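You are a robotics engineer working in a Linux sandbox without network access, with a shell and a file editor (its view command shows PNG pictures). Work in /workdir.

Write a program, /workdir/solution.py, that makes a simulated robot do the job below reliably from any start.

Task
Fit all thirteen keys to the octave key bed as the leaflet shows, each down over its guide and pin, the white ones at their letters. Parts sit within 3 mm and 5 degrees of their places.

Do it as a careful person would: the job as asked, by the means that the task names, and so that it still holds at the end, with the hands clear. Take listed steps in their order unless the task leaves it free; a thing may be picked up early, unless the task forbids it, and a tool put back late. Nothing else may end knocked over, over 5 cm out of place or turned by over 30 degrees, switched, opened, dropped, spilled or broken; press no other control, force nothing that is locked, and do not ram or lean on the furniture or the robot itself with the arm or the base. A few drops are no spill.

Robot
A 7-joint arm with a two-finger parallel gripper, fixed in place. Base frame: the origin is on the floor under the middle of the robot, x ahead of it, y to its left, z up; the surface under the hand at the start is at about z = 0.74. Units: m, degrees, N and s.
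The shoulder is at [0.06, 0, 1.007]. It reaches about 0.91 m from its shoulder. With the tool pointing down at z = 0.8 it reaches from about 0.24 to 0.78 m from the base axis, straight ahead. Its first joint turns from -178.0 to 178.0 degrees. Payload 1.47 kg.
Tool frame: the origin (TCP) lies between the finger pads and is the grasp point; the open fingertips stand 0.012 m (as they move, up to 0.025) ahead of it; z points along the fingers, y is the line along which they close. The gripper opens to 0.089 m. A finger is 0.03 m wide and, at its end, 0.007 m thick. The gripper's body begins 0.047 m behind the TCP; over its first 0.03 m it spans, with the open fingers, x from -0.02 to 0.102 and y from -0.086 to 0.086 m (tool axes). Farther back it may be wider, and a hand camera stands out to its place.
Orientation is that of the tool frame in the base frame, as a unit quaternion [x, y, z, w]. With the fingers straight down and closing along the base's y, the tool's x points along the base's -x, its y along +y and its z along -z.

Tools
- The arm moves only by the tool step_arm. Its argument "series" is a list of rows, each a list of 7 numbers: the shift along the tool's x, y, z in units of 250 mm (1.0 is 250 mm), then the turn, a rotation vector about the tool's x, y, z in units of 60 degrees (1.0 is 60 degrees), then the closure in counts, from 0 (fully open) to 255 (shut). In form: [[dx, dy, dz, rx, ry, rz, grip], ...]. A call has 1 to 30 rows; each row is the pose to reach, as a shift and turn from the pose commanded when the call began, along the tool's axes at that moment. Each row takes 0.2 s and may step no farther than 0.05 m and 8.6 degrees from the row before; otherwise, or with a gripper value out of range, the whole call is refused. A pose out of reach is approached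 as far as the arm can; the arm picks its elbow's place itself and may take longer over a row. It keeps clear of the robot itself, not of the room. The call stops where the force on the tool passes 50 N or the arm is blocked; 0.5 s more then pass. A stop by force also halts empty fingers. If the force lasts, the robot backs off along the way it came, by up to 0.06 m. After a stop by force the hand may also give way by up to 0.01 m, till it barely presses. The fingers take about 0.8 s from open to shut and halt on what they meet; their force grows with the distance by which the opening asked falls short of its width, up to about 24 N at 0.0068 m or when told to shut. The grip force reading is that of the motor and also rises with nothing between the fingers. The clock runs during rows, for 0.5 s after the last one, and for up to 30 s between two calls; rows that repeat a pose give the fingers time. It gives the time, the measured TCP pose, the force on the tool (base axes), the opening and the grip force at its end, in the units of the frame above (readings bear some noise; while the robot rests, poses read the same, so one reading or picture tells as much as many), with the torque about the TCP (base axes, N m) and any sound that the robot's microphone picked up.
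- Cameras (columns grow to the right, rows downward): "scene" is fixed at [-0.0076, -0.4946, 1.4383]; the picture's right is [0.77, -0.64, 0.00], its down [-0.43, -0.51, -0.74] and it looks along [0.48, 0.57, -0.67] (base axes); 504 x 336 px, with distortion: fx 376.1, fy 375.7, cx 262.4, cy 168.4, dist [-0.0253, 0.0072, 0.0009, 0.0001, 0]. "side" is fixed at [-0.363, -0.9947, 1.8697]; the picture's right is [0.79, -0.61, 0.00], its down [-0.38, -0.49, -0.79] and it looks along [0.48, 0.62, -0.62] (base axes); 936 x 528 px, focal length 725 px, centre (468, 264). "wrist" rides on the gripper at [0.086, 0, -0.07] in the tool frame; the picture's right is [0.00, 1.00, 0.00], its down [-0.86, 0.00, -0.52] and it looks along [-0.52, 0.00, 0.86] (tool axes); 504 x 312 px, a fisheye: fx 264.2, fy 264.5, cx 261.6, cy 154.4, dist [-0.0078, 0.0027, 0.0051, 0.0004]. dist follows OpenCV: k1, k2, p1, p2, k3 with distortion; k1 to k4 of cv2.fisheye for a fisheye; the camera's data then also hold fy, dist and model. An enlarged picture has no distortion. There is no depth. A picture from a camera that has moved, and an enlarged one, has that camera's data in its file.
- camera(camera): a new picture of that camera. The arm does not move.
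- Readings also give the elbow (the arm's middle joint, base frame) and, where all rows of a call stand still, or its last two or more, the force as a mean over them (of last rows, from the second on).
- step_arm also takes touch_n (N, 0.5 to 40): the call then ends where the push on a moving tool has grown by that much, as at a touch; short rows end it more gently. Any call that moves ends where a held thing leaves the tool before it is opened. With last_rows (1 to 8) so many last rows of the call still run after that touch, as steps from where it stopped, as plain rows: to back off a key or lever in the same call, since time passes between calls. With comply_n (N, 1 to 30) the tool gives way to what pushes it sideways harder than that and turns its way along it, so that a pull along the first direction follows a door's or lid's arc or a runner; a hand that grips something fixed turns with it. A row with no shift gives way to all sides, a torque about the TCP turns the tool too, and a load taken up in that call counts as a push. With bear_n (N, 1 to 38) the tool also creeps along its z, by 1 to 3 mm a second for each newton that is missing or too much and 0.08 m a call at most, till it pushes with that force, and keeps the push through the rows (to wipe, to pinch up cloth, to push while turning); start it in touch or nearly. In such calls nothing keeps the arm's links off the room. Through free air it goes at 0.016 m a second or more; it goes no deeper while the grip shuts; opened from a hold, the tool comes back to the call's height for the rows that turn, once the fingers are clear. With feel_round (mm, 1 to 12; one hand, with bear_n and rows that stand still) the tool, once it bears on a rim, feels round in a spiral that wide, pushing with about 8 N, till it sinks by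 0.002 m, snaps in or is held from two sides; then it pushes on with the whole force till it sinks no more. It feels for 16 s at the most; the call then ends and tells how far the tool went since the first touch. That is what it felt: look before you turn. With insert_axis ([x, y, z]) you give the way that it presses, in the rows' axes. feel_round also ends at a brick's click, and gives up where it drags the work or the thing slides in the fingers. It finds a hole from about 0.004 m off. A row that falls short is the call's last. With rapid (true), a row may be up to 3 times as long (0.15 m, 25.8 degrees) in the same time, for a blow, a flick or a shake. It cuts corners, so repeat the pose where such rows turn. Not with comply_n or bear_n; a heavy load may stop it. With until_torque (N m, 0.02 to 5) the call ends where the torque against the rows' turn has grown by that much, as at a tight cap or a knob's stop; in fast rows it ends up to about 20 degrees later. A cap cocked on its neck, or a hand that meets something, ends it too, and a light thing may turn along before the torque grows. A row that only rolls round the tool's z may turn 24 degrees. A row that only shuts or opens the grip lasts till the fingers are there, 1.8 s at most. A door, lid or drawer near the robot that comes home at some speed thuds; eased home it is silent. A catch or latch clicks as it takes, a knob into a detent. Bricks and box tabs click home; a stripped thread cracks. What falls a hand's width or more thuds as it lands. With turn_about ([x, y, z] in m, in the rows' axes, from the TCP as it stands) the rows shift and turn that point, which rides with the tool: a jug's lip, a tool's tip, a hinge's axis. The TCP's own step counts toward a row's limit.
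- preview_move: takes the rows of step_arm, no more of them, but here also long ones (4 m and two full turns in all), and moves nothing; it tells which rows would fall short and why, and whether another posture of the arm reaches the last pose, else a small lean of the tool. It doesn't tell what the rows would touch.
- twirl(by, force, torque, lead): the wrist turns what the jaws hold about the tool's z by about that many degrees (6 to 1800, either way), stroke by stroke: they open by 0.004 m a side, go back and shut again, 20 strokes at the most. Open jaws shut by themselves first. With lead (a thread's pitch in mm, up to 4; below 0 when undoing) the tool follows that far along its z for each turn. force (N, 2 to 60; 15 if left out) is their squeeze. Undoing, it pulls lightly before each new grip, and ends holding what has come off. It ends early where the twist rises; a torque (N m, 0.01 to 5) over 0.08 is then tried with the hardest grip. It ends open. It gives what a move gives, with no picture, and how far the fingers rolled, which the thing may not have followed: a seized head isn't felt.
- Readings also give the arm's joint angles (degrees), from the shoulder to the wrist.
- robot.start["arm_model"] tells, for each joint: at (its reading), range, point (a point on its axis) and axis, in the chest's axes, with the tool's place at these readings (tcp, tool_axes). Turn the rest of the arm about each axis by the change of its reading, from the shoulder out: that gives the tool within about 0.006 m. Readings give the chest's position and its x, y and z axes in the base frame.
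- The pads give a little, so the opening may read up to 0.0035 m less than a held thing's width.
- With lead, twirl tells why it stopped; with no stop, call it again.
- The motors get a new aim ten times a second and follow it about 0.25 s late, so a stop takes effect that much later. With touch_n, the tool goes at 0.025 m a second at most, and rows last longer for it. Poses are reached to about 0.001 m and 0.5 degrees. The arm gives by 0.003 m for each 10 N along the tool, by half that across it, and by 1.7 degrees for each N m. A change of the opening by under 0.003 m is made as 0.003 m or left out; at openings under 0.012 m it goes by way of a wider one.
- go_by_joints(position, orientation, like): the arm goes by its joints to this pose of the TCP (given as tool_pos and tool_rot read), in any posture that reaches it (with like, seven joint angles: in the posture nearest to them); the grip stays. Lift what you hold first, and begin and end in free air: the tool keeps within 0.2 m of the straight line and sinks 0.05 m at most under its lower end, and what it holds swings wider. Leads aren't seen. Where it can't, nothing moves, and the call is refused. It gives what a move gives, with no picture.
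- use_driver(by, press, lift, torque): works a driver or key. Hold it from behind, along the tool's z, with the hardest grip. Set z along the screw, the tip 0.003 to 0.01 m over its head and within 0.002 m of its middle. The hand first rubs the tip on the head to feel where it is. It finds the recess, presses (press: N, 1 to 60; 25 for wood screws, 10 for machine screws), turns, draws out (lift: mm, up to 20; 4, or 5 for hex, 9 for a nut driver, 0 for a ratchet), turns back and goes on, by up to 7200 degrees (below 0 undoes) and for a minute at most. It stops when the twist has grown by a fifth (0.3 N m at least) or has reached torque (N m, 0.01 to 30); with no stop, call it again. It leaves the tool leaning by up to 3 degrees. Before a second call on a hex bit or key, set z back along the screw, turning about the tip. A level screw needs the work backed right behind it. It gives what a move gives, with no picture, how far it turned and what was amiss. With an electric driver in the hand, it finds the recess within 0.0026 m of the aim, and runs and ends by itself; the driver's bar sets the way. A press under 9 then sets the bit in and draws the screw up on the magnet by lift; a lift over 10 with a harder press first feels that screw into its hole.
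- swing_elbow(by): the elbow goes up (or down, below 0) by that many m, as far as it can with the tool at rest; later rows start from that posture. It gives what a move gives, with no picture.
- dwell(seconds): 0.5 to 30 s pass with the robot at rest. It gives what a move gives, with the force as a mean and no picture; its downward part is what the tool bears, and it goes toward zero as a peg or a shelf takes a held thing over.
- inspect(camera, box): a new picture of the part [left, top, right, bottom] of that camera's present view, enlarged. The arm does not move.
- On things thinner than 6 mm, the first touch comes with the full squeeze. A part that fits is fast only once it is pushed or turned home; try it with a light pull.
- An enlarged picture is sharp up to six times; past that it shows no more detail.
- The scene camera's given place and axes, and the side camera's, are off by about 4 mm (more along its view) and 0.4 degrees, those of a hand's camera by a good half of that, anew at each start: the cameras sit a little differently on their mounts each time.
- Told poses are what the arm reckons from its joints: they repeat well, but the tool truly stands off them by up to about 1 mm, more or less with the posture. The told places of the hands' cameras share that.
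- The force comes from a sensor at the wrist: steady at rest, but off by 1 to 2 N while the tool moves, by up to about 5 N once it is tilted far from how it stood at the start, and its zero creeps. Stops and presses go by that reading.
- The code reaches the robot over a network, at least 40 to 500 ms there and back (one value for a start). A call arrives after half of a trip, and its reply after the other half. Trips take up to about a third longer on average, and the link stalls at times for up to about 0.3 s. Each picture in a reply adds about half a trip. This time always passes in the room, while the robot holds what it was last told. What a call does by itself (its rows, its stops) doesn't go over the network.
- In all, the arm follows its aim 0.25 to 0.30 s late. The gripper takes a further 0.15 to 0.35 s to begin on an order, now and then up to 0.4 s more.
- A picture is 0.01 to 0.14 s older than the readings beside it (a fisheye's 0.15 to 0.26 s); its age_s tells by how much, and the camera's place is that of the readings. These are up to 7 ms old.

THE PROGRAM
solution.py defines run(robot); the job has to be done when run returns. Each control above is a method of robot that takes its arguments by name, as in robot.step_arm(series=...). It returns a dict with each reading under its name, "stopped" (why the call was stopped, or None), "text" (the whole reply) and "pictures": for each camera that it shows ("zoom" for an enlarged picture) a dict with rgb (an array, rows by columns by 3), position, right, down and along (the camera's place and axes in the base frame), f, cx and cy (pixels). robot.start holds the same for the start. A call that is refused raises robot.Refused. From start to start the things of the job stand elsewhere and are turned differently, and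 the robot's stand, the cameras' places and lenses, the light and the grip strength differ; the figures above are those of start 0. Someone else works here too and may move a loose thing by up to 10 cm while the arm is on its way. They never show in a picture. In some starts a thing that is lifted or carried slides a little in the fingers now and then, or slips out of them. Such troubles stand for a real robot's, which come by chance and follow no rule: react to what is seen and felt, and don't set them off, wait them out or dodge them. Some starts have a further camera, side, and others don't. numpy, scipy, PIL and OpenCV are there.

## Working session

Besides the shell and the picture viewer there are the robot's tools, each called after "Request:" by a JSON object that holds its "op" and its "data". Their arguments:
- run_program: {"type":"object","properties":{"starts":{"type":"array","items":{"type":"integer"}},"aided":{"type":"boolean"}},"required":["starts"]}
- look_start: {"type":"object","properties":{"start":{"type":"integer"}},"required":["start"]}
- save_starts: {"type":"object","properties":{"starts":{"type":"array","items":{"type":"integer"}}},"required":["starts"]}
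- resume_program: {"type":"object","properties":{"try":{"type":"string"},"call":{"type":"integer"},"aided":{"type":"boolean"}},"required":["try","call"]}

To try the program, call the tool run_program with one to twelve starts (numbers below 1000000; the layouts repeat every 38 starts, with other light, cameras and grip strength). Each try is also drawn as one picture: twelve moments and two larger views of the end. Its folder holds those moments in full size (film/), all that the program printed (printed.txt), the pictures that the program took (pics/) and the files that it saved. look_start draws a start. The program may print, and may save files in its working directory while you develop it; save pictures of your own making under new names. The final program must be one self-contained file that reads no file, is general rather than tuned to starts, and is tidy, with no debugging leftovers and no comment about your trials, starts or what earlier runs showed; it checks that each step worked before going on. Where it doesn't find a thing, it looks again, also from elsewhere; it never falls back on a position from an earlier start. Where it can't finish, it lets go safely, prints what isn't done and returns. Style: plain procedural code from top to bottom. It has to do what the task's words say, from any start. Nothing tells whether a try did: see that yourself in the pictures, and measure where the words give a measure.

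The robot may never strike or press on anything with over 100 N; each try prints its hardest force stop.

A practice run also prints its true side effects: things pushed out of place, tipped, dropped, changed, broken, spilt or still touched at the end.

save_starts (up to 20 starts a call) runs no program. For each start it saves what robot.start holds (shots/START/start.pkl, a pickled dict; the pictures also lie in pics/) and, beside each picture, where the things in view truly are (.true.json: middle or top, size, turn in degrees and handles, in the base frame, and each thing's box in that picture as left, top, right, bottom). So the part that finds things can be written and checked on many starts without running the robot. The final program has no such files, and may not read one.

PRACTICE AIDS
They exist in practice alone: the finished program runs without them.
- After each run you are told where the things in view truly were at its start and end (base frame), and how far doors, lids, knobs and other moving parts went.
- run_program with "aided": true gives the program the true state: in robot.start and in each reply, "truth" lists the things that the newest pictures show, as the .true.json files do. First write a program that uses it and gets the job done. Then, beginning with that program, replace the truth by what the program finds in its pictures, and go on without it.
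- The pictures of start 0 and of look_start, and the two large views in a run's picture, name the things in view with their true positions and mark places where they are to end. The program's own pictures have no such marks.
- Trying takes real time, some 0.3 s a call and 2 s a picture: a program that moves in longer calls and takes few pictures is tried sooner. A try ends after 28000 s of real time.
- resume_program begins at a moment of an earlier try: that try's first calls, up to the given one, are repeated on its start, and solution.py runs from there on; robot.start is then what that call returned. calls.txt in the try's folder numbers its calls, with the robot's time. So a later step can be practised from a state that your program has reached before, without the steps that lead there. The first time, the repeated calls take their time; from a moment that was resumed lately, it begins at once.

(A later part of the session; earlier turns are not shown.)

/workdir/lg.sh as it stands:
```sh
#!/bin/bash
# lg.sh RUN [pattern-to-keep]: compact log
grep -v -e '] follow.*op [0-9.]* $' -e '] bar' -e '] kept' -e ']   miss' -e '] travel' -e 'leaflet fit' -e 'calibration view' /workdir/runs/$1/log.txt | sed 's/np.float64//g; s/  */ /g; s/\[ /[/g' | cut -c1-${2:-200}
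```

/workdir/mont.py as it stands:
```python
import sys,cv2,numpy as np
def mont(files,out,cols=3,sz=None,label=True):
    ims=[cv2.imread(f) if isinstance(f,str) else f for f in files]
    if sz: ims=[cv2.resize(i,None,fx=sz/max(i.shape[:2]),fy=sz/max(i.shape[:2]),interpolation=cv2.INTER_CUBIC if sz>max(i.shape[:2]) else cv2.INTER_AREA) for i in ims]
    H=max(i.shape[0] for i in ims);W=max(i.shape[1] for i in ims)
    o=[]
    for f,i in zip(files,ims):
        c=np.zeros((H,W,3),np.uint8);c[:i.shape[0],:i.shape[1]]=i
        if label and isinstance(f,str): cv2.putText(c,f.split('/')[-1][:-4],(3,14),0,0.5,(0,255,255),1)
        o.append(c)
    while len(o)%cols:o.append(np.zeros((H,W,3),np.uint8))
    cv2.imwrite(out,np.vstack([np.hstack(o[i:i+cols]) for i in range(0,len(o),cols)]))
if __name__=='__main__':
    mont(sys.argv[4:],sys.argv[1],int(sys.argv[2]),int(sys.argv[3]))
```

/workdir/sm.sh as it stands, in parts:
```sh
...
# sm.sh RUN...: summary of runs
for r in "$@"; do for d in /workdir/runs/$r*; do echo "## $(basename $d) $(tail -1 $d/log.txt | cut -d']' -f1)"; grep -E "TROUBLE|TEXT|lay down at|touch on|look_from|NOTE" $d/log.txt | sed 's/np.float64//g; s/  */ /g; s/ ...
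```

Request:
{"op": "resume_program", "data": {"try": "014_start4", "call": 216}}

```text
start 4: the program ran to its end; ended at 723 s after 126 calls; force stops 0; side effects: none; picture: runs/018_start4/film.png
truly, at the start (base frame, m): octave key bed middle [0.415, 0.412, 0.762], turned -51.0 degrees; low c note key middle [0.351, 0.134, 0.75], turned -136.0 degrees; d note key middle [0.237, 0.289, 0.75], turned 58.0 degrees; e note key middle [0.541, 0.292, 0.75], turned -61.0 degrees; f note key middle [0.549, 0.107, 0.75], turned -14.0 degrees; g note key middle [0.288, 0.504, 0.75], turned -44.0 degrees; a note key middle [0.65, 0.269, 0.75], turned -45.0 degrees; b note key middle [0.083, 0.486, 0.75], turned -42.0 degrees; high c note key middle [0.23, 0.657, 0.75], turned -12.0 degrees; sharp key middle [0.276, 0.546, 0.755], turned -42.0 degrees; sharp key middle [0.146, 0.416, 0.755], turned -71.0 degrees; sharp key middle [0.593, 0.264, 0.755], turned -46.0 degrees; sharp key middle [0.669, 0.216, 0.755], turned -29.0 degrees; sharp key middle [0.427, 0.189, 0.755], turned -46.0 degrees
truly, at the end (base frame, m): octave key bed middle [0.415, 0.412, 0.762], turned -51.0 degrees; low c note key middle [0.352, 0.468, 0.77], turned -51.0 degrees; d note key middle [0.367, 0.449, 0.77], turned -51.0 degrees; e note key middle [0.43, 0.273, 0.816], turned 149.0 degrees; f note key middle [0.549, 0.107, 0.75], turned -14.0 degrees; g note key middle [0.288, 0.504, 0.75], turned -44.0 degrees; a note key middle [0.65, 0.269, 0.75], turned -45.0 degrees; b note key middle [0.083, 0.486, 0.75], turned -42.0 degrees; high c note key middle [0.23, 0.657, 0.75], turned -12.0 degrees; sharp key middle [0.395, 0.454, 0.775], turned -51.0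 degrees; sharp key middle [0.377, 0.476, 0.775], turned -51.0 degrees; sharp key middle [0.455, 0.38, 0.775], turned -51.0 degrees; sharp key middle [0.421, 0.422, 0.775], turned -51.0 degrees; sharp key middle [0.438, 0.401, 0.775], turned -51.0 degrees; key module leaflet middle [0.553, 0.67, 0.873], turned -34.0 degrees
```

```bash
cd /workdir && ./lg.sh 018_start4 220 | head -150
```

```text
[419.3|5] posture [50.7 -8.7 -43.6 132.1 39.7 47.7 -44.2] [5.35 -6.04 0. 131.34 46.24 51.66 -48.64] [6.3, -6.0, -0.9, 131.3, 46.2, 51.4, -48.5] dev 5.00 [0.43 -0.13 -0.36 -0.11 0.07 -0.04] None
[425.1|9] fallen 33 [0.81, 0.81, 0.81, 0.81, 0.8, 0.8, 0.74, 0.73, 0.73, 0.72, 0.71, 0.66] turned [0.81, 0.0, 0.58, 0.0, 0.0, 0.0, 0.0, 0.0]
[425.1|9] NOTE look round E 4 0.81 [509.68 281.81 748.58 -52.96 -77.71 -45.56]
[425.1|9] ===== E
[425.1|9] grip E 99.33 [32.66 -31.76 9.8 -45.48 -97.52 97.52] 29.60
[438.1|11] confirm fallen E 1.00 [2.41 3.25 -0.72 0.12 -0.04 0.04]
[447.0|15] gripped 20.00 19.60 26.40 [-0.34 0.2 0.37 0.05 -0.03 -0.01]
[449.1|16] follow 5 {} miss [-0.16 0.42 -0.08 0.01 -0.02 -0.11] q [26.1, 57.5, 11.9, 49.4, -3.7, 118.5, 10.1] F [0.1, 0.2, 0.1] [0.02, -0.01, -0.01] op 0.00 stopped in row 5: the held thing left the tool; the commanded p
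[449.1|16] TROUBLE the key slipped out of the fingers
[462.4|24] fallen 33 [0.84, 0.84, 0.83, 0.83, 0.83, 0.83, 0.83, 0.73, 0.72, 0.72, 0.71, 0.71] turned [0.83, 0.0, 0.67, 0.33, 0.0, 0.0, 0.0, 0.0]
[462.4|24] NOTE look round E 4 0.84 [466.89 241.29 750.61 58.32 73.66 -60.15]
[462.4|24] ===== E
[462.4|24] grip E 87.33 [-22.66 -31.76 9.8 83.72 39.04 39.04] 29.60
[476.2|26] confirm fallen E 0.97 [-2.07 1.82 1.28 0.04 0.86 0.36]
[484.8|30] gripped 20.00 19.60 25.70 [0.2 -0.08 -0.13 -0.23 -0.02 0.02]
[486.9|31] lay down at 1 [475.45 252.37 814.8 14.44 119.99 119.99]
[493.1|33] in hand E 0.79 48 [0.47 -0.18 0.15 0.06 -0.16 0. ] free 0.83 [-0.21 2.5 0.33 -0.25 0.01 -0.2 ]
[497.9|35] follow 10 {'touch_n': 3} miss [22.36 -0.14 -18.95 -0. 0.11 -0.01] q [3.8, 58.0, 24.2, 67.1, 8.3, 98.9, -143.2] F [0.0, 0.1, 0.2] [0.02, -0.02, 0.01] op 0.00 stopped in row 6: the held thing left the tool; the 
[497.9|35] TROUBLE the key slipped out of the fingers
[510.2|39] posture [9.2 -46. 47.2 163.9 -8.2 21.3 60.6] [54.54 -31.94 0. 158.93 -61.38 40.35 97.93] [55.3, -32.1, -0.9, 158.8, -61.2, 40.5, 97.4] dev 20.67 [0.86 0.01 0.26 0.21 -0.19 0.06] None
[517.7|42] posture [85.7 -49.1 -74.6 138.2 -21. 41.8 -0.3] [3.26 -10.48 0. 135.77 45.76 52.85 -49.47] [3.8, -10.5, -0.6, 135.8, 45.9, 52.9, -50.1] dev 84.07 [0.06 -0.46 -0.14 0.1 0.04 -0.29] None
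[523.5|46] fallen 31 [0.47, 0.46, 0.42, 0.42, 0.38, 0.38, 0.38, 0.38, 0.37, 0.31, 0.3, 0.24] turned [0.46, 0.0, 0.0, 0.0, 0.0, 0.0, 0.0, 0.0]
[523.5|46] NOTE look round E 4 0.47 [451.44 424.28 782.22 -25.74 -54.68 -46.62]
[534.6|47] posture [28.5 -12.4 29.2 136.7 -39.8 48.7 45.5] [59.37 -10.56 0. 135.92 -46.25 52.76 50.01] [56.2, -10.7, 3.0, 136.1, -45.7, 52.3, 49.7] dev 2.92 [-0.26 0.28 -0.05 0.06 0.23 -0.1 ] None
[543.2|52] posture [62. 5.9 -38.6 119.4 49.9 52.6 -47.2] [24.72 4.56 0. 119.85 46.1 50.11 -44.93] [26.1, 4.5, -1.4, 119.7, 46.1, 50.2, -44.8] dev 2.99 [0.22 0.01 -0.46 -0.23 0.06 0.07] None
[549.0|56] fallen 31 [0.68, 0.68, 0.68, 0.61, 0.6, 0.59, 0.59, 0.59, 0.49, 0.48, 0.38, 0.35] turned [0.6, 0.0, 0.59, 0.0, 0.0, 0.0, 0.0, 0.0]
[549.0|56] NOTE look round E 4 0.68 [352.33 467.84 780.34 -75.76 -159.07 -1.99]
[549.0|56] ===== E
[549.0|56] TROUBLE no way to grip the key
[565.8|61] posture [77.5 0.7 -43.5 124.2 46.4 51.2 -46.4] [34.16 0.49 0. 124.26 45.9 50.88 -46.08] [77.5, 0.6, -43.5, 124.2, 46.3, 51.1, -46.4] dev 0.43 [-0. -0.44 -0.2 -0.01 -0.13 -0.05] None
[571.4|64] posture [85.4 30.5 -38.3 78.1 18.9 78. -10.8] [57.94 25.78 0. 78.66 0.17 75.77 0.08] [56.8, 25.8, 1.5, 78.5, -0.4, 75.8, 0.4] dev 12.84 [0.15 0.28 -0.53 0.28 -0.03 0.14] None
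[574.1|66] fallen 33 [0.67, 0.67, 0.66, 0.63, 0.54, 0.53, 0.52, 0.51, 0.51, 0.5, 0.41, 0.33] turned [0.67, 0.0, 0.0, 0.0, 0.0, 0.0, 0.0, 0.0]
[574.1|66] NOTE look round E 4 0.67 [351.94 467.87 780.67 75.54 158.57 -3.63]
[590.2|71] posture [82.6 0.4 -48.6 124.7 46.7 50.7 -46.8] [34.1 0.25 0. 124.74 46.39 50.5 -46.6 ] [82.6, 0.4, -48.5, 124.7, 46.6, 50.7, -46.8] dev 0.31 [-0.46 0.1 0.01 -0.07 0.07 0.03] None
[595.6|74] posture [88.7 31.6 -43.2 78.3 21.5 78.4 -12.5] [57.97 25.48 0. 79.02 0.03 75.51 -0.04] [57.2, 25.7, 1.2, 78.7, -0.8, 75.6, 0.6] dev 16.89 [-0. 0.54 -0.24 -0.34 -0.1 0.13] None
[598.2|76] fallen 34 [0.7, 0.69, 0.67, 0.66, 0.65, 0.63, 0.46, 0.46, 0.44, 0.42, 0.33, 0.33] turned [0.69, 0.0, 0.46, 0.0, 0.0, 0.0, 0.0, 0.0]
[598.2|76] NOTE look round E 4 0.70 [365.8 450.58 760.57 -0.19 -0.88 -49.07]
[598.2|76] ===== E
[598.2|76] TROUBLE no way to grip the key
[615.7|81] posture [90.9 -1.6 -58.9 125.8 44.5 49.9 -45.6] [31.55 -0.79 0. 125.64 45.97 50.82 -46.54] [66.5, -0.9, -34.7, 125.8, 45.3, 50.5, -46.2] dev 1.85 [-0.1 0.14 0.09 -0.12 -0.15 -0.02] None
[620.9|84] posture [76.2 26.3 -26.9 80.8 11.8 75.9 -6.8] [55.92 24.16 0. 81.03 -0.11 75.01 0.36] [54.8, 24.2, 1.5, 80.9, -0.6, 75.0, 0.6] dev 5.63 [0.44 -0.08 -0.24 0.1 -0.04 0.14] None
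[623.5|86] fallen 33 [0.71, 0.71, 0.71, 0.7, 0.66, 0.65, 0.64, 0.54, 0.53, 0.49, 0.49, 0.42] turned [0.71, 0.0, 0.65, 0.0, 0.0, 0.0, 0.0, 0.0]
[623.5|86] NOTE look round E 4 0.71 [351.97 467.79 780.03 77.39 162.22 -0.46]
[623.5|86] ===== E
[623.5|86] TROUBLE no way to grip the key
[639.8|91] posture [81.1 0.6 -47.1 124.4 46.8 50.9 -47. ] [34.15 0.39 0. 124.46 46.34 50.6 -46.71] [81.1, 0.6, -47.1, 124.5, 46.8, 50.8, -46.9] dev 0.43 [0.29 -0.14 0.21 -0.12 -0.02 -0.11] None
[645.1|94] posture [87.8 31.3 -41.9 78.2 20.8 78.3 -12. ] [57.94 25.57 0. 78.88 0.06 75.6 0.03] [57.2, 25.6, 1.1, 78.9, -0.6, 75.3, 0.4] dev 15.75 [0.53 0.16 -0.25 -0.11 0.2 0.02] None
[647.7|96] fallen 33 [0.66, 0.66, 0.66, 0.66, 0.66, 0.65, 0.63, 0.6, 0.52, 0.52, 0.48, 0.45] turned [0.63, 0.0, 0.65, 0.0, 0.0, 0.0, 0.0, 0.0]
[647.7|96] NOTE look round E 4 0.66 [352. 467.86 780.45 75.47 158.45 -3.42]
[662.5|101] posture [83.3 0.8 -49.5 124.3 47.1 51.2 -47.1] [34. 0.5 0. 124.38 46.47 50.79 -46.71] [83.3, 0.8, -49.4, 124.4, 47.1, 51.2, -47.1] dev 0.64 [0.06 -0.03 0.24 0.04 0. -0.01] None
[667.9|104] posture [89. 31.9 -43.7 78.1 21.9 78.4 -12.6] [58.04 25.61 0. 78.84 0. 75.41 0.06] [57.1, 25.6, 1.3, 78.7, -0.6, 75.6, 0.5] dev 17.43 [-0.09 -0.29 -0.8 0.02 -0.03 0.09] None
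[670.5|106] fallen 34 [0.68, 0.68, 0.67, 0.67, 0.67, 0.67, 0.67, 0.66, 0.63, 0.62, 0.52, 0.52] turned [0.67, 0.0, 0.63, 0.0, 0.0, 0.0, 0.0, 0.0]
[670.5|106] NOTE look round E 4 0.68 [351.83 467.87 780.72 75.81 159.18 -3.3 ]
[670.5|106] ===== E
[670.5|106] TROUBLE no way to grip the key
[688.6|111] posture [83.1 0.4 -49. 124.5 46.3 50.8 -46.4] [34.2 0.25 0. 124.54 45.99 50.6 -46.2 ] [83.0, 0.4, -48.9, 124.5, 46.3, 50.8, -46.4] dev 0.31 [0.03 -0.37 -0.22 -0.23 -0. 0.06] None
[694.0|114] posture [88.4 32. -43.1 77.7 21.7 78.7 -12.6] [57.97 25.88 0. 78.43 0.05 75.77 -0.12] [57.0, 25.9, 1.2, 78.5, -0.4, 75.8, 0.3] dev 16.92 [0.09 0.34 -0.18 0.09 -0.17 0.08] None
[696.6|116] fallen 33 [0.69, 0.68, 0.66, 0.66, 0.66, 0.65, 0.65, 0.63, 0.61, 0.53, 0.52, 0.5] turned [0.69, 0.0, 0.46, 0.0, 0.0, 0.0, 0.0, 0.0]
[696.6|116] NOTE look round E 4 0.69 [365.64 450.83 760.6 -0.02 -0.42 -49.08]
[716.0|121] posture [90.7 -1.3 -58.9 125.8 45.3 50.3 -46.2] [31.43 -0.64 0. 125.67 46.48 51.05 -46.95] [62.5, -0.8, -30.8, 125.8, 46.1, 50.6, -46.7] dev 1.50 [-0.04 -0.17 0.14 0.04 0.06 0.01] None
[722.0|125] fallen 34 [0.71, 0.71, 0.71, 0.69, 0.69, 0.68, 0.68, 0.65, 0.63, 0.53, 0.52, 0.51] turned [0.71, 0.0, 0.63, 0.0, 0.0, 0.0, 0.0, 0.0]
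[722.0|125] NOTE look round E 4 0.71 [351.82 467.69 779.94 -77.33 -162.16 0.03]
```

View /workdir/runs/018_start4/film.png

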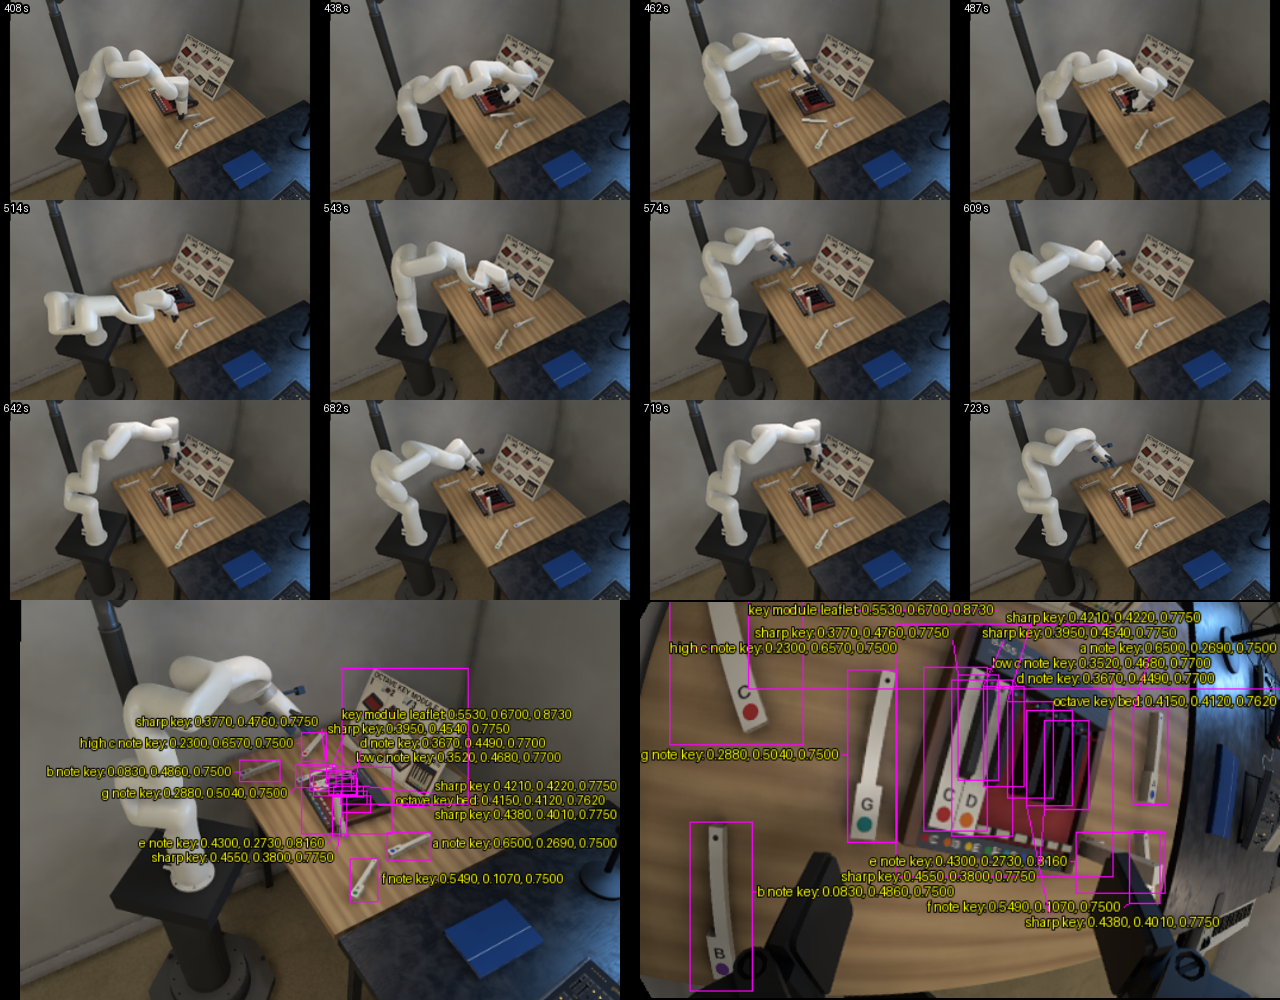

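```bash
cd /workdir && grep -H -B4 "slipped" runs/01[1-4]*/log.txt | sed 's/np.float64//g; s/  */ /g; s/\[ /[/g' | cut -c1-260; grep -n "left the" runs/018_start4/log.txt | cut -c1-500; grep -H SLID runs/01[1-4]*/log.txt | sed 's/np.float64//g; s/  */ /g; s/\[ /[/g' | cut -c1-160; ls runs/018_start4/dbg | head -20
```

```text
runs/013_start31/log.txt-[424.6|266] follow 4 {'touch_n': 3} miss [0.17 -0.57 0.14 0.04 -0.12 0.02] q [2.7, 47.6, 32.3, 87.4, -29.4, 53.8, 2.7] F [-0.1, -0.2, 0.2] [0.02, -0.04, 0.0] op 0.03 
runs/013_start31/log.txt-[426.5|267] follow 3 {} miss [0.11 -0.5 0.04 -0.02 -0.26 0.13] q [2.8, 47.6, 32.3, 87.3, -29.4, 53.9, 2.7] F [-0.3, 0.0, 0.4] [-0.02, -0.02, 0.0] op 0.02 
runs/013_start31/log.txt-[426.5|267] gripped 22.40 22.60 27.60 [0.11 -0.5 0.04 -0.02 -0.26 0.13]
runs/013_start31/log.txt-[427.8|268] follow 4 {} miss [-0.09 -0.13 0.58 0.04 -0.12 0.13] q [1.6, 41.3, 34.7, 85.5, -25.4, 61.2, 0.5] F [0.1, -0.5, -0.3] [0.07, 0.0, -0.01] op 0.00 stopped in row 4: the held thing left the tool; the commanded pose is now the me
runs/013_start31/log.txt:[427.8|268] TROUBLE A the key slipped out of the fingers
--
runs/014_start4/log.txt-[405.8|214] follow 5 {'touch_n': 3} miss [-0.66 0.21 0.02 -0.09 0.25 0.08] q [36.6, 24.7, -5.3, 118.7, 3.7, 36.6, 0.4] F [-0.1, 0.2, 0.0] [-0.01, -0.03, 0.0] op 0.03 
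runs/014_start4/log.txt-[408.0|215] follow 3 {} miss [-0.57 0.25 -0.18 -0.09 0.25 0.08] q [36.6, 24.6, -5.3, 118.7, 3.7, 36.6, 0.4] F [0.0, 0.2, 0.0] [-0.01, -0.04, -0.01] op 0.02 
runs/014_start4/log.txt-[408.0|215] gripped 22.60 22.60 25.70 [-0.57 0.25 -0.18 -0.09 0.25 0.08]
runs/014_start4/log.txt-[410.1|216] follow 5 {} miss [-0.35 0.26 -1.08 0.07 0.05 0.08] q [36.6, 15.1, -5.5, 115.5, 2.1, 49.4, 1.5] F [0.2, 0.0, 0.2] [0.02, 0.0, -0.01] op 0.00 stopped in row 5: the held thing left the tool; the commanded pose is now the measur
runs/014_start4/log.txt:[410.1|216] TROUBLE E the key slipped out of the fingers
--
runs/014_start8/log.txt-[423.1|221] gripped 22.90 22.60 21.00 [-0.66 -0.33 0.5 0.02 -0.05 -0.1 ]
runs/014_start8/log.txt-[424.9|222] follow 5 {} miss [-0.52 -0.33 0.1 -0.04 -0.2 -0.1 ] q [75.0, 12.0, -35.0, 123.1, 9.2, 47.6, -12.0] F [0.1, -0.8, 0.2] [0.13, 0.04, -0.01] op 0.02 
runs/014_start8/log.txt-[424.9|222] travel [614.14 53.53 862.11 -0.1 0.1 166.92] 2 24
runs/014_start8/log.txt-[428.9|223] follow 26 {} miss [36.14 -50.49 -0.04 0.19 0.12 58.51] q [61.6, 25.9, -14.1, 101.0, 7.4, 54.3, -117.3] F [-0.2, -0.3, 0.6] [0.05, -0.01, 0.0] op 0.00 stopped in row 16: the held thing left the tool; the commanded pose is now
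runs/014_start8/log.txt:[428.9|223] TROUBLE E the key slipped out of the fingers
34:[449.1|16] follow 5 {} miss [-0.16  0.42 -0.08  0.01 -0.02 -0.11] q [26.1, 57.5, 11.9, 49.4, -3.7, 118.5, 10.1] F [0.1, 0.2, 0.1] [0.02, -0.01, -0.01] op 0.00 stopped in row 5: the held thing left the tool; the commanded pose is now the measured one
76:[497.9|35] follow 10 {'touch_n': 3} miss [ 22.36  -0.14 -18.95  -0.     0.11  -0.01] q [3.8, 58.0, 24.2, 67.1, 8.3, 98.9, -143.2] F [0.0, 0.1, 0.2] [0.02, -0.02, 0.01] op 0.00 stopped in row 6: the held thing left the tool; the commanded pose is now the measured one
runs/011_start5/log.txt:[86.0|40] SLID [0.73, 0.74, 0.71, 0.75, 0.72, 0.71, 0.8, 0.46] [0.31 -5.49 4.83 -13.39 -0.02 -0.1 ]
runs/013_start0/log.txt:[386.0|210] SLID [1.0, 1.0, 1.0, 1.0, 1.0, 1.0, 1.0, 0.51] [-0.15 -0.71 0. -0.49 0.03 0.01]
runs/013_start0/log.txt:[520.9|287] SLID [0.91, 0.89, 0.89, 0.89, 0.91, 0.91, 0.91, 0.53] [-0.05 0.02 0.36 -0.58 0. -0.09]
runs/013_start2/log.txt:[157.4|87] SLID [0.8, 0.85, 0.76, 0.64, 0.78, 0.62, 0.8, 0.6] [0.38 -1.05 -4.58 -2.54 0.11 0.13]
runs/013_start2/log.txt:[229.8|126] SLID [0.47, 0.56, 0.48, 0.53, 0.48, 0.52, 0.55, 0.42] [0.55 4.61 -4.84 1.2 0.06 -0.14]
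runs/013_start2/log.txt:[235.1|131] SLID [0.44, 0.8, 0.8, 0.76, 0.8, 0.56, 0.78, 0.43] [-0.41 -1.46 -11.16 -7.83 0. -0.11]
runs/013_start31/log.txt:[157.3|92] SLID [0.71, 0.82, 0.84, 0.81, 0.8, 0.81, 0.67, 0.46] [-0.18 -1.28 -4.55 -1.86 -0.12 -0.34]
runs/013_start31/log.txt:[474.1|299] SLID [0.95, 0.98, 0.98, 0.98, 0.93, 0.47, 0.93, 0.48] [0.04 -1.11 -2.52 -2.98 -0. -0.11]
runs/013_start6/log.txt:[466.5|294] SLID [0.95, 0.88, 0.86, 0.95, 0.84, 0.95, 0.84, 0.43] [0.33 -1.19 -1.37 -0.17 0.01 -0.07]
runs/014_start1/log.txt:[464.2|256] SLID [0.91, 0.91, 0.88, 0.86, 0.83, 0.92, 0.91, 0.86, 0.86, 0.8, 0.37, 0.91, 0.85, 0.46, 0.34, 0.85, 0.49, 0.53, 0.41] [0.59
runs/014_start1/log.txt:[512.7|281] SLID [0.96, 0.96, 0.94, 0.96, 0.9, 0.96, 0.48, 0.97, 0.9, 0.91, 0.49, 0.9, 0.48, 0.47, 0.48, 0.32, 0.49, 0.4, 0.53] [0.56 -0
runs/014_start1/log.txt:[560.6|306] SLID [0.97, 0.96, 0.96, 0.96, 0.96, 0.94, 0.94, 0.96, 0.96, 0.97, 0.38, 0.94, 0.97, 0.47, 0.45, 0.97, 0.45, 0.36, 0.4] [0.53
runs/014_start3/log.txt:[349.6|169] SLID [0.48, 0.57, 0.63, 0.57, 0.52, 0.55, 0.55, 0.46, 0.57, 0.54, 0.54, 0.54, 0.48, 0.62, 0.61, 0.51, 0.48, 0.51, 0.49] [-0.
runs/014_start3/log.txt:[673.9|352] SLID [0.21, 0.21, 0.2, 0.14, 0.19, 0.25, 0.2, 0.16, 0.19, 0.31, 0.23, 0.14, 0.15, 0.43, 0.25, 0.16, 0.16, 0.21, 0.15] [-1.17
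runs/014_start3/log.txt:[676.9|354] SLID [0.21, 0.27, 0.2, 0.3, 0.28, 0.26, 0.18, 0.29, 0.25, 0.28, 0.43, 0.19, 0.2, 0.46, 0.42, 0.28, 0.16, 0.23, 0.14] [-2.09 
runs/014_start3/log.txt:[735.2|387] SLID [0.19, 0.26, 0.21, 0.2, 0.23, 0.21, 0.13, 0.21, 0.14, 0.29, 0.2, 0.21, 0.16, 0.44, 0.46, 0.14, 0.15, 0.15, 0.16] [-1.96
runs/014_start3/log.txt:[738.2|389] SLID [0.26, 0.29, 0.23, 0.29, 0.18, 0.32, 0.23, 0.26, 0.19, 0.3, 0.18, 0.2, 0.21, 0.49, 0.41, 0.23, 0.19, 0.27, 0.12] [-0.94
runs/014_start3/log.txt:[792.3|420] SLID [0.22, 0.26, 0.23, 0.23, 0.22, 0.22, 0.19, 0.23, 0.17, 0.43, 0.21, 0.26, 0.2, 0.51, 0.38, 0.25, 0.25, 0.18, 0.23] [-0.8
runs/014_start3/log.txt:[795.3|422] SLID [0.27, 0.23, 0.24, 0.27, 0.17, 0.35, 0.19, 0.29, 0.21, 0.33, 0.46, 0.2, 0.19, 0.46, 0.4, 0.2, 0.2, 0.29, 0.16] [-1.91 -
runs/014_start3/log.txt:[849.8|453] SLID [0.17, 0.21, 0.26, 0.21, 0.11, 0.23, 0.26, 0.22, 0.1, 0.25, 0.24, 0.21, 0.19, 0.42, 0.42, 0.13, 0.17, 0.17, 0.16] [-1.9
runs/014_start3/log.txt:[852.9|455] SLID [0.24, 0.26, 0.23, 0.2, 0.18, 0.3, 0.28, 0.2, 0.19, 0.28, 0.28, 0.22, 0.22, 0.45, 0.46, 0.19, 0.19, 0.22, 0.19] [-1.8 -
runs/014_start3/log.txt:[907.6|486] SLID [0.15, 0.19, 0.17, 0.23, 0.1, 0.23, 0.21, 0.2, 0.11, 0.42, 0.2, 0.23, 0.25, 0.42, 0.41, 0.24, 0.19, 0.2, 0.18] [-1.9 -1
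runs/014_start3/log.txt:[910.5|488] SLID [0.23, 0.26, 0.25, 0.21, 0.18, 0.23, 0.19, 0.18, 0.19, 0.31, 0.23, 0.16, 0.19, 0.52, 0.5, 0.22, 0.13, 0.22, 0.12] [-1.3
runs/014_start3/log.txt:[964.8|519] SLID [0.17, 0.24, 0.22, 0.24, 0.15, 0.15, 0.17, 0.2, 0.21, 0.27, 0.15, 0.24, 0.19, 0.54, 0.36, 0.18, 0.22, 0.2, 0.18] [-0.81
runs/014_start7/log.txt:[239.3|111] SLID [0.87, 0.83, 0.83, 0.84, 0.83, 0.83, 0.83, 0.82, 0.83, 0.9, 0.9, 0.8, 0.83, 0.84, 0.84, 0.68, 0.75, 0.58, 0.54] [0.25 -
runs/014_start8/log.txt:[197.7|96] SLID [0.92, 0.88, 0.83, 0.9, 0.89, 0.88, 0.81, 0.82, 0.8, 0.88, 0.69, 0.88, 0.7, 0.52, 0.59, 0.67, 0.69, 0.71, 0.71] [0.59 -1
runs/014_start8/log.txt:[245.1|121] SLID [0.87, 0.85, 0.85, 0.87, 0.83, 0.86, 0.83, 0.8, 0.86, 0.6, 0.57, 0.8, 0.83, 0.5, 0.57, 0.73, 0.68, 0.73, 0.61] [0.55 -1
runs/014_start9/log.txt:[134.6|71] SLID [0.45, 0.41, 0.52, 0.45, 0.57, 0.42, 0.52, 0.65, 0.63, 0.36, 0.34, 0.81, 0.68, 0.34, 0.37, 0.87, 0.81, 0.81, 0.84] [0.36
runs/014_start9/log.txt:[223.2|122] SLID [0.37, 0.35, 0.32, 0.36, 0.37, 0.32, 0.36, 0.39, 0.48, 0.29, 0.39, 0.51, 0.52, 0.32, 0.3, 0.74, 0.64, 0.75, 0.65] [0.11
runs/014_start9/log.txt:[233.9|125] SLID [0.14, 0.11, 0.06, 0.11, 0.03, 0.08, 0.06, 0.08, 0.03, 0.08, 0.04, 0.09, 0.06, 0.13, 0.12, 0.13, 0.05, 0.13, 0.1] [-0.1
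runs/014_start9/log.txt:[239.7|130] SLID [0.15, 0.14, 0.12, 0.12, 0.12, 0.13, 0.12, 0.12, 0.13, 0.14, 0.13, 0.1, 0.11, 0.14, 0.12, 0.13, 0.09, 0.13, 0.14] [-0.1
runs/014_start9/log.txt:[245.1|135] SLID [0.12, 0.12, 0.11, 0.12, 0.13, 0.14, 0.13, 0.12, 0.07, 0.14, 0.11, 0.1, 0.1, 0.13, 0.14, 0.1, 0.1, 0.11, 0.16] [-0.09 -
runs/014_start9/log.txt:[251.5|140] SLID [0.13, 0.13, 0.06, 0.08, 0.06, 0.1, 0.06, 0.08, 0.14, 0.12, 0.1, 0.08, 0.02, 0.13, 0.11, 0.11, 0.08, 0.08, 0.16] [-0.11
runs/014_start9/log.txt:[256.7|145] SLID [0.1, 0.09, 0.02, 0.09, 0.12, 0.1, 0.05, 0.11, 0.08, 0.09, 0.08, 0.09, 0.05, 0.13, 0.01, 0.08, 0.02, 0.07, 0.14] [-0.07
001_fallen.jpg
001_fallen.pkl
002_fallen.jpg
002_fallen.pkl
003_fallen.jpg
003_fallen.pkl
004_fallen.jpg
004_fallen.pkl
005_confirm.jpg
005_confirm.pkl
006_fallen.jpg
006_fallen.pkl
007_fallen.jpg
007_fallen.pkl
008_fallen.jpg
008_fallen.pkl
009_fallen.jpg
009_fallen.pkl
010_confirm.jpg
010_confirm.pkl
```

```bash
cd /workdir && ls runs/018_start4/dbg | grep jpg | head -20; sed -n 20,80p runs/018_start4/log.txt | sed 's/np.float64//g; s/  */ /g; s/\[ /[/g' | cut -c1-230 | grep -v kept; python3 mont.py /tmp/m.png 3 500 runs/018_start4/dbg/005*.jpg runs/018_start4/dbg/010*.jpg runs/018_start4/dbg/011*.jpg runs/018_start4/dbg/012*.jpg runs/018_start4/dbg/013*.jpg runs/018_start4/dbg/014*.jpg
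```

```text
001_fallen.jpg
002_fallen.jpg
003_fallen.jpg
004_fallen.jpg
005_confirm.jpg
006_fallen.jpg
007_fallen.jpg
008_fallen.jpg
009_fallen.jpg
010_confirm.jpg
011_laying.jpg
012_fallen.jpg
013_fallen.jpg
014_fallen.jpg
015_fallen.jpg
016_fallen.jpg
017_fallen.jpg
018_fallen.jpg
019_fallen.jpg
020_fallen.jpg
[425.1|9] ===== E
[425.1|9] grip E 99.33 [32.66 -31.76 9.8 -45.48 -97.52 97.52] 29.60
[425.1|9] travel [503.17 33.56 868.71 5.08 44.61 -7.52] 2 12
[438.1|10] follow 14 {} miss [-0.29 -0.5 0.43 -0.05 -0.08 -0.08] q [25.9, 56.8, 12.4, 51.3, -3.8, 117.3, 10.4] F [-0.1, 0.2, 0.2] [0.03, -0.04, 0.0] op 0.03 
[438.1|10] miss [-0.29 -0.5 0.43 -0.05 -0.08 -0.08] [25.9, 56.8, 12.4, 51.3, -3.8, 117.3, 10.4]
[438.1|11] confirm fallen E 1.00 [2.41 3.25 -0.72 0.12 -0.04 0.04]
[438.1|11] travel [505. 33.43 825.72 4.86 44.68 -7.27] 2 2
[441.0|12] follow 4 {} miss [-0.36 0.02 0.54 0.08 -0.14 -0.02] q [25.8, 59.7, 11.9, 53.2, -4.3, 112.6, 10.0] F [0.0, 0.4, 0.1] [0.0, -0.02, 0.01] op 0.03 
[441.0|12] miss [-0.36 0.02 0.54 0.08 -0.14 -0.02] [25.8, 59.7, 11.9, 53.2, -4.3, 112.6, 10.0]
[442.1|13] follow 1 {} miss [-0.16 -0.02 -0.09 0.05 -0.03 -0.01] q [25.8, 60.3, 11.9, 53.3, -4.3, 111.9, 9.9] F [-0.1, 0.3, 0.1] [0.01, -0.03, 0.02] op 0.03 
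[444.8|14] follow 4 {'touch_n': 3} miss [-0.24 0.15 0.28 0.05 -0.03 -0.01] q [25.9, 62.9, 11.6, 54.3, -4.6, 108.3, 9.7] F [-0.2, 0.1, 0.3] [0.06, -0.06, 0.0] op 0.03 
[447.0|15] follow 3 {} miss [-0.34 0.2 0.37 0.05 -0.03 -0.01] q [25.9, 62.9, 11.6, 54.4, -4.6, 108.3, 9.7] F [-0.1, -0.1, 0.5] [0.04, -0.06, -0.02] op 0.02 
[447.0|15] gripped 20.00 19.60 26.40 [-0.34 0.2 0.37 0.05 -0.03 -0.01]
[449.1|16] follow 5 {} miss [-0.16 0.42 -0.08 0.01 -0.02 -0.11] q [26.1, 57.5, 11.9, 49.4, -3.7, 118.5, 10.1] F [0.1, 0.2, 0.1] [0.02, -0.01, -0.01] op 0.00 stopped in row 5: the held thing left the tool; the commanded pose is now
[449.1|16] TROUBLE the key slipped out of the fingers
[449.1|16] travel [460.15 31.92 984.85 0.01 -30. 0.02] 2 11
[452.8|17] follow 13 {} miss [0.21 -0.01 -0.04 0.1 0.18 0.24] q [19.4, -20.5, 12.8, 146.2, 10.3, 23.9, -7.3] F [-0.1, 0.1, -0.1] [0.01, -0.02, 0.0] op 0.09 
[452.8|17] miss [0.21 -0.01 -0.04 0.1 0.18 0.24] [19.4, -20.5, 12.8, 146.2, 10.3, 23.9, -7.3]
[452.8|18] travel [492.12 19.22 963.28 31.22 -19.57 6.39] 2 6
[456.0|19] follow 8 {} miss [0.91 -0.41 0.02 -0.1 -0.12 0.07] q [22.2, -2.7, -14.9, 127.8, 45.5, 50.7, -46.9] F [-0.2, 0.1, 0.0] [0.01, -0.04, 0.0] op 0.09 
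[456.0|19] miss [0.91 -0.41 0.02 -0.1 -0.12 0.07] [22.2, -2.7, -14.9, 127.8, 45.5, 50.7, -46.9]
[456.0|20] travel [582.41 31.93 991.03 -0. -0. 0.01] 2 6
[459.1|21] follow 8 {} miss [-0.36 0.35 -0.07 -0.08 -0.14 0.25] q [36.8, 21.5, -6.1, 85.0, 2.2, 73.7, -1.3] F [-0.2, 0.1, 0.0] [0.01, -0.04, -0.01] op 0.09 
[459.1|21] miss [-0.36 0.35 -0.07 -0.08 -0.14 0.25] [36.8, 21.5, -6.1, 85.0, 2.2, 73.7, -1.3]
[459.1|22] travel [492.07 44.63 963.41 -31.21 -19.59 -6.36] 2 6
[462.4|23] follow 8 {} miss [-0.46 -0.14 -0.03 -0.18 -0.04 -0.07] q [55.5, -2.7, 1.5, 127.9, -46.5, 51.3, 47.7] F [0.3, 0.0, 0.1] [0.02, 0.04, -0.01] op 0.09 
[462.4|23] miss [-0.46 -0.14 -0.03 -0.18 -0.04 -0.07] [55.5, -2.7, 1.5, 127.9, -46.5, 51.3, 47.7]
[462.4|24] fallen 33 [0.84, 0.84, 0.83, 0.83, 0.83, 0.83, 0.83, 0.73, 0.72, 0.72, 0.71, 0.71] turned [0.83, 0.0, 0.67, 0.33, 0.0, 0.0, 0.0, 0.0]
[462.4|24] NOTE look round E 4 0.84 [466.89 241.29 750.61 58.32 73.66 -60.15]
[462.4|24] ===== E
[462.4|24] grip E 87.33 [-22.66 -31.76 9.8 83.72 39.04 39.04] 29.60
[462.4|24] travel [440.04 30.78 858.57 10.7 38.61 -18.18] 2 13
[476.2|25] follow 15 {} miss [-0.09 -0.11 0.29 0. 0.16 -0.11] q [34.0, 34.2, -9.4, 89.7, 11.1, 96.2, 8.8] F [-0.1, 0.3, 0.0] [0.0, -0.02, 0.01] op 0.03 
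[476.2|25] miss [-0.09 -0.11 0.29 0. 0.16 -0.11] [34.0, 34.2, -9.4, 89.7, 11.1, 96.2, 8.8]
[476.2|26] confirm fallen E 0.97 [-2.07 1.82 1.28 0.04 0.86 0.36]
[476.2|26] travel [439.82 30.6 815.23 11.17 38.07 -17.72] 2 2
[479.1|27] follow 4 {} miss [-0.07 0.02 0.22 -0.23 -0.02 0.02] q [33.4, 37.6, -8.8, 91.7, 11.6, 90.7, 7.5] F [0.1, 0.1, 0.4] [0.03, -0.04, -0.01] op 0.03 
[479.1|27] miss [-0.07 0.02 0.22 -0.23 -0.02 0.02] [33.4, 37.6, -8.8, 91.7, 11.6, 90.7, 7.5]
[480.2|28] follow 1 {} miss [0.35 -0.03 -0.26 -0.23 -0.02 0.02] q [33.3, 38.4, -8.7, 91.7, 11.7, 89.9, 7.3] F [-0.2, 0.3, 0.2] [0.01, -0.05, 0.02] op 0.03 
[482.8|29] follow 4 {'touch_n': 3} miss [0.2 -0.08 -0.13 -0.23 -0.02 0.02] q [33.1, 41.8, -8.2, 92.1, 12.0, 86.1, 6.8] F [-0.1, 0.1, 0.2] [0.02, -0.04, 0.0] op 0.03 
[484.8|30] follow 3 {} miss [0.2 -0.08 -0.13 -0.23 -0.02 0.02] q [33.1, 41.8, -8.2, 92.2, 12.0, 86.1, 6.8] F [-0.2, 0.2, 0.2] [0.02, -0.05, 0.01] op 0.02 
[484.8|30] gripped 20.00 19.60 25.70 [0.2 -0.08 -0.13 -0.23 -0.02 0.02]
[486.9|31] follow 5 {} miss [0.44 0.01 0.19 -0.23 -0.02 0.02] q [32.8, 33.8, -8.2, 89.7, 10.7, 96.3, 8.6] F [0.1, 0.2, -0.3] [0.01, 0.01, 0.0] op 0.02 
[486.9|31] lay down at 1 [475.45 252.37 814.8 14.44 119.99 119.99]
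[486.9|31] travel [509.11 30.26 871.18 34.71 35.97 136.02] 2 24
[493.1|32] follow 26 {} miss [0.11 0.01 0.26 -0.23 0.06 0.11] q [3.1, 52.4, 25.2, 65.9, 10.6, 104.9, -140.5] F [0.1, 0.2, -0.4] [0.01, 0.0, 0.02] op 0.02 
[493.1|32] miss [0.11 0.01 0.26 -0.23 0.06 0.11] [3.1, 52.4, 25.2, 65.9, 10.6, 104.9, -140.5]
[493.1|33] in hand E 0.79 48 [0.47 -0.18 0.15 0.06 -0.16 0. ] free 0.83 [-0.21 2.5 0.33 -0.25 0.01 -0.2 ]
[495.0|34] follow 1 {} miss [-0.27 0.25 -0.33 -0. 0.11 -0.01] q [3.4, 53.7, 25.0, 66.0, 9.8, 103.8, -141.4] F [0.0, 0.1, -0.1] [0.02, -0.04, 0.01] op 0.02 
[497.9|35] follow 10 {'touch_n': 3} miss [22.36 -0.14 -18.95 -0. 0.11 -0.01] q [3.8, 58.0, 24.2, 67.1, 8.3, 98.9, -143.2] F [0.0, 0.1, 0.2] [0.02, -0.02, 0.01] op 0.00 stopped in row 6: the held thing left the tool; the commanded 
[497.9|35] TROUBLE the key slipped out of the fingers
[497.9|35] travel [380.27 40.97 958.38 -28.75 -34.62 -39.7 ] 2 35
[504.9|36] follow 30 {} miss [-0.23 0.2 0.61 -0.17 0.04 -0.14] q [12.6, -29.5, 35.0, 155.7, -13.2, 27.4, 32.9] F [-0.4, 0.0, 0.2] [0.01, -0.02, 0.0] op 0.09 
[507.3|37] follow 7 {} miss [-0.29 -0.28 0.67 -0.07 0.03 0.12] q [9.2, -46.0, 47.2, 163.9, -8.2, 21.3, 60.6] F [0.2, 0.0, 0.1] [0.01, 0.03, 0.01] op 0.09 
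```

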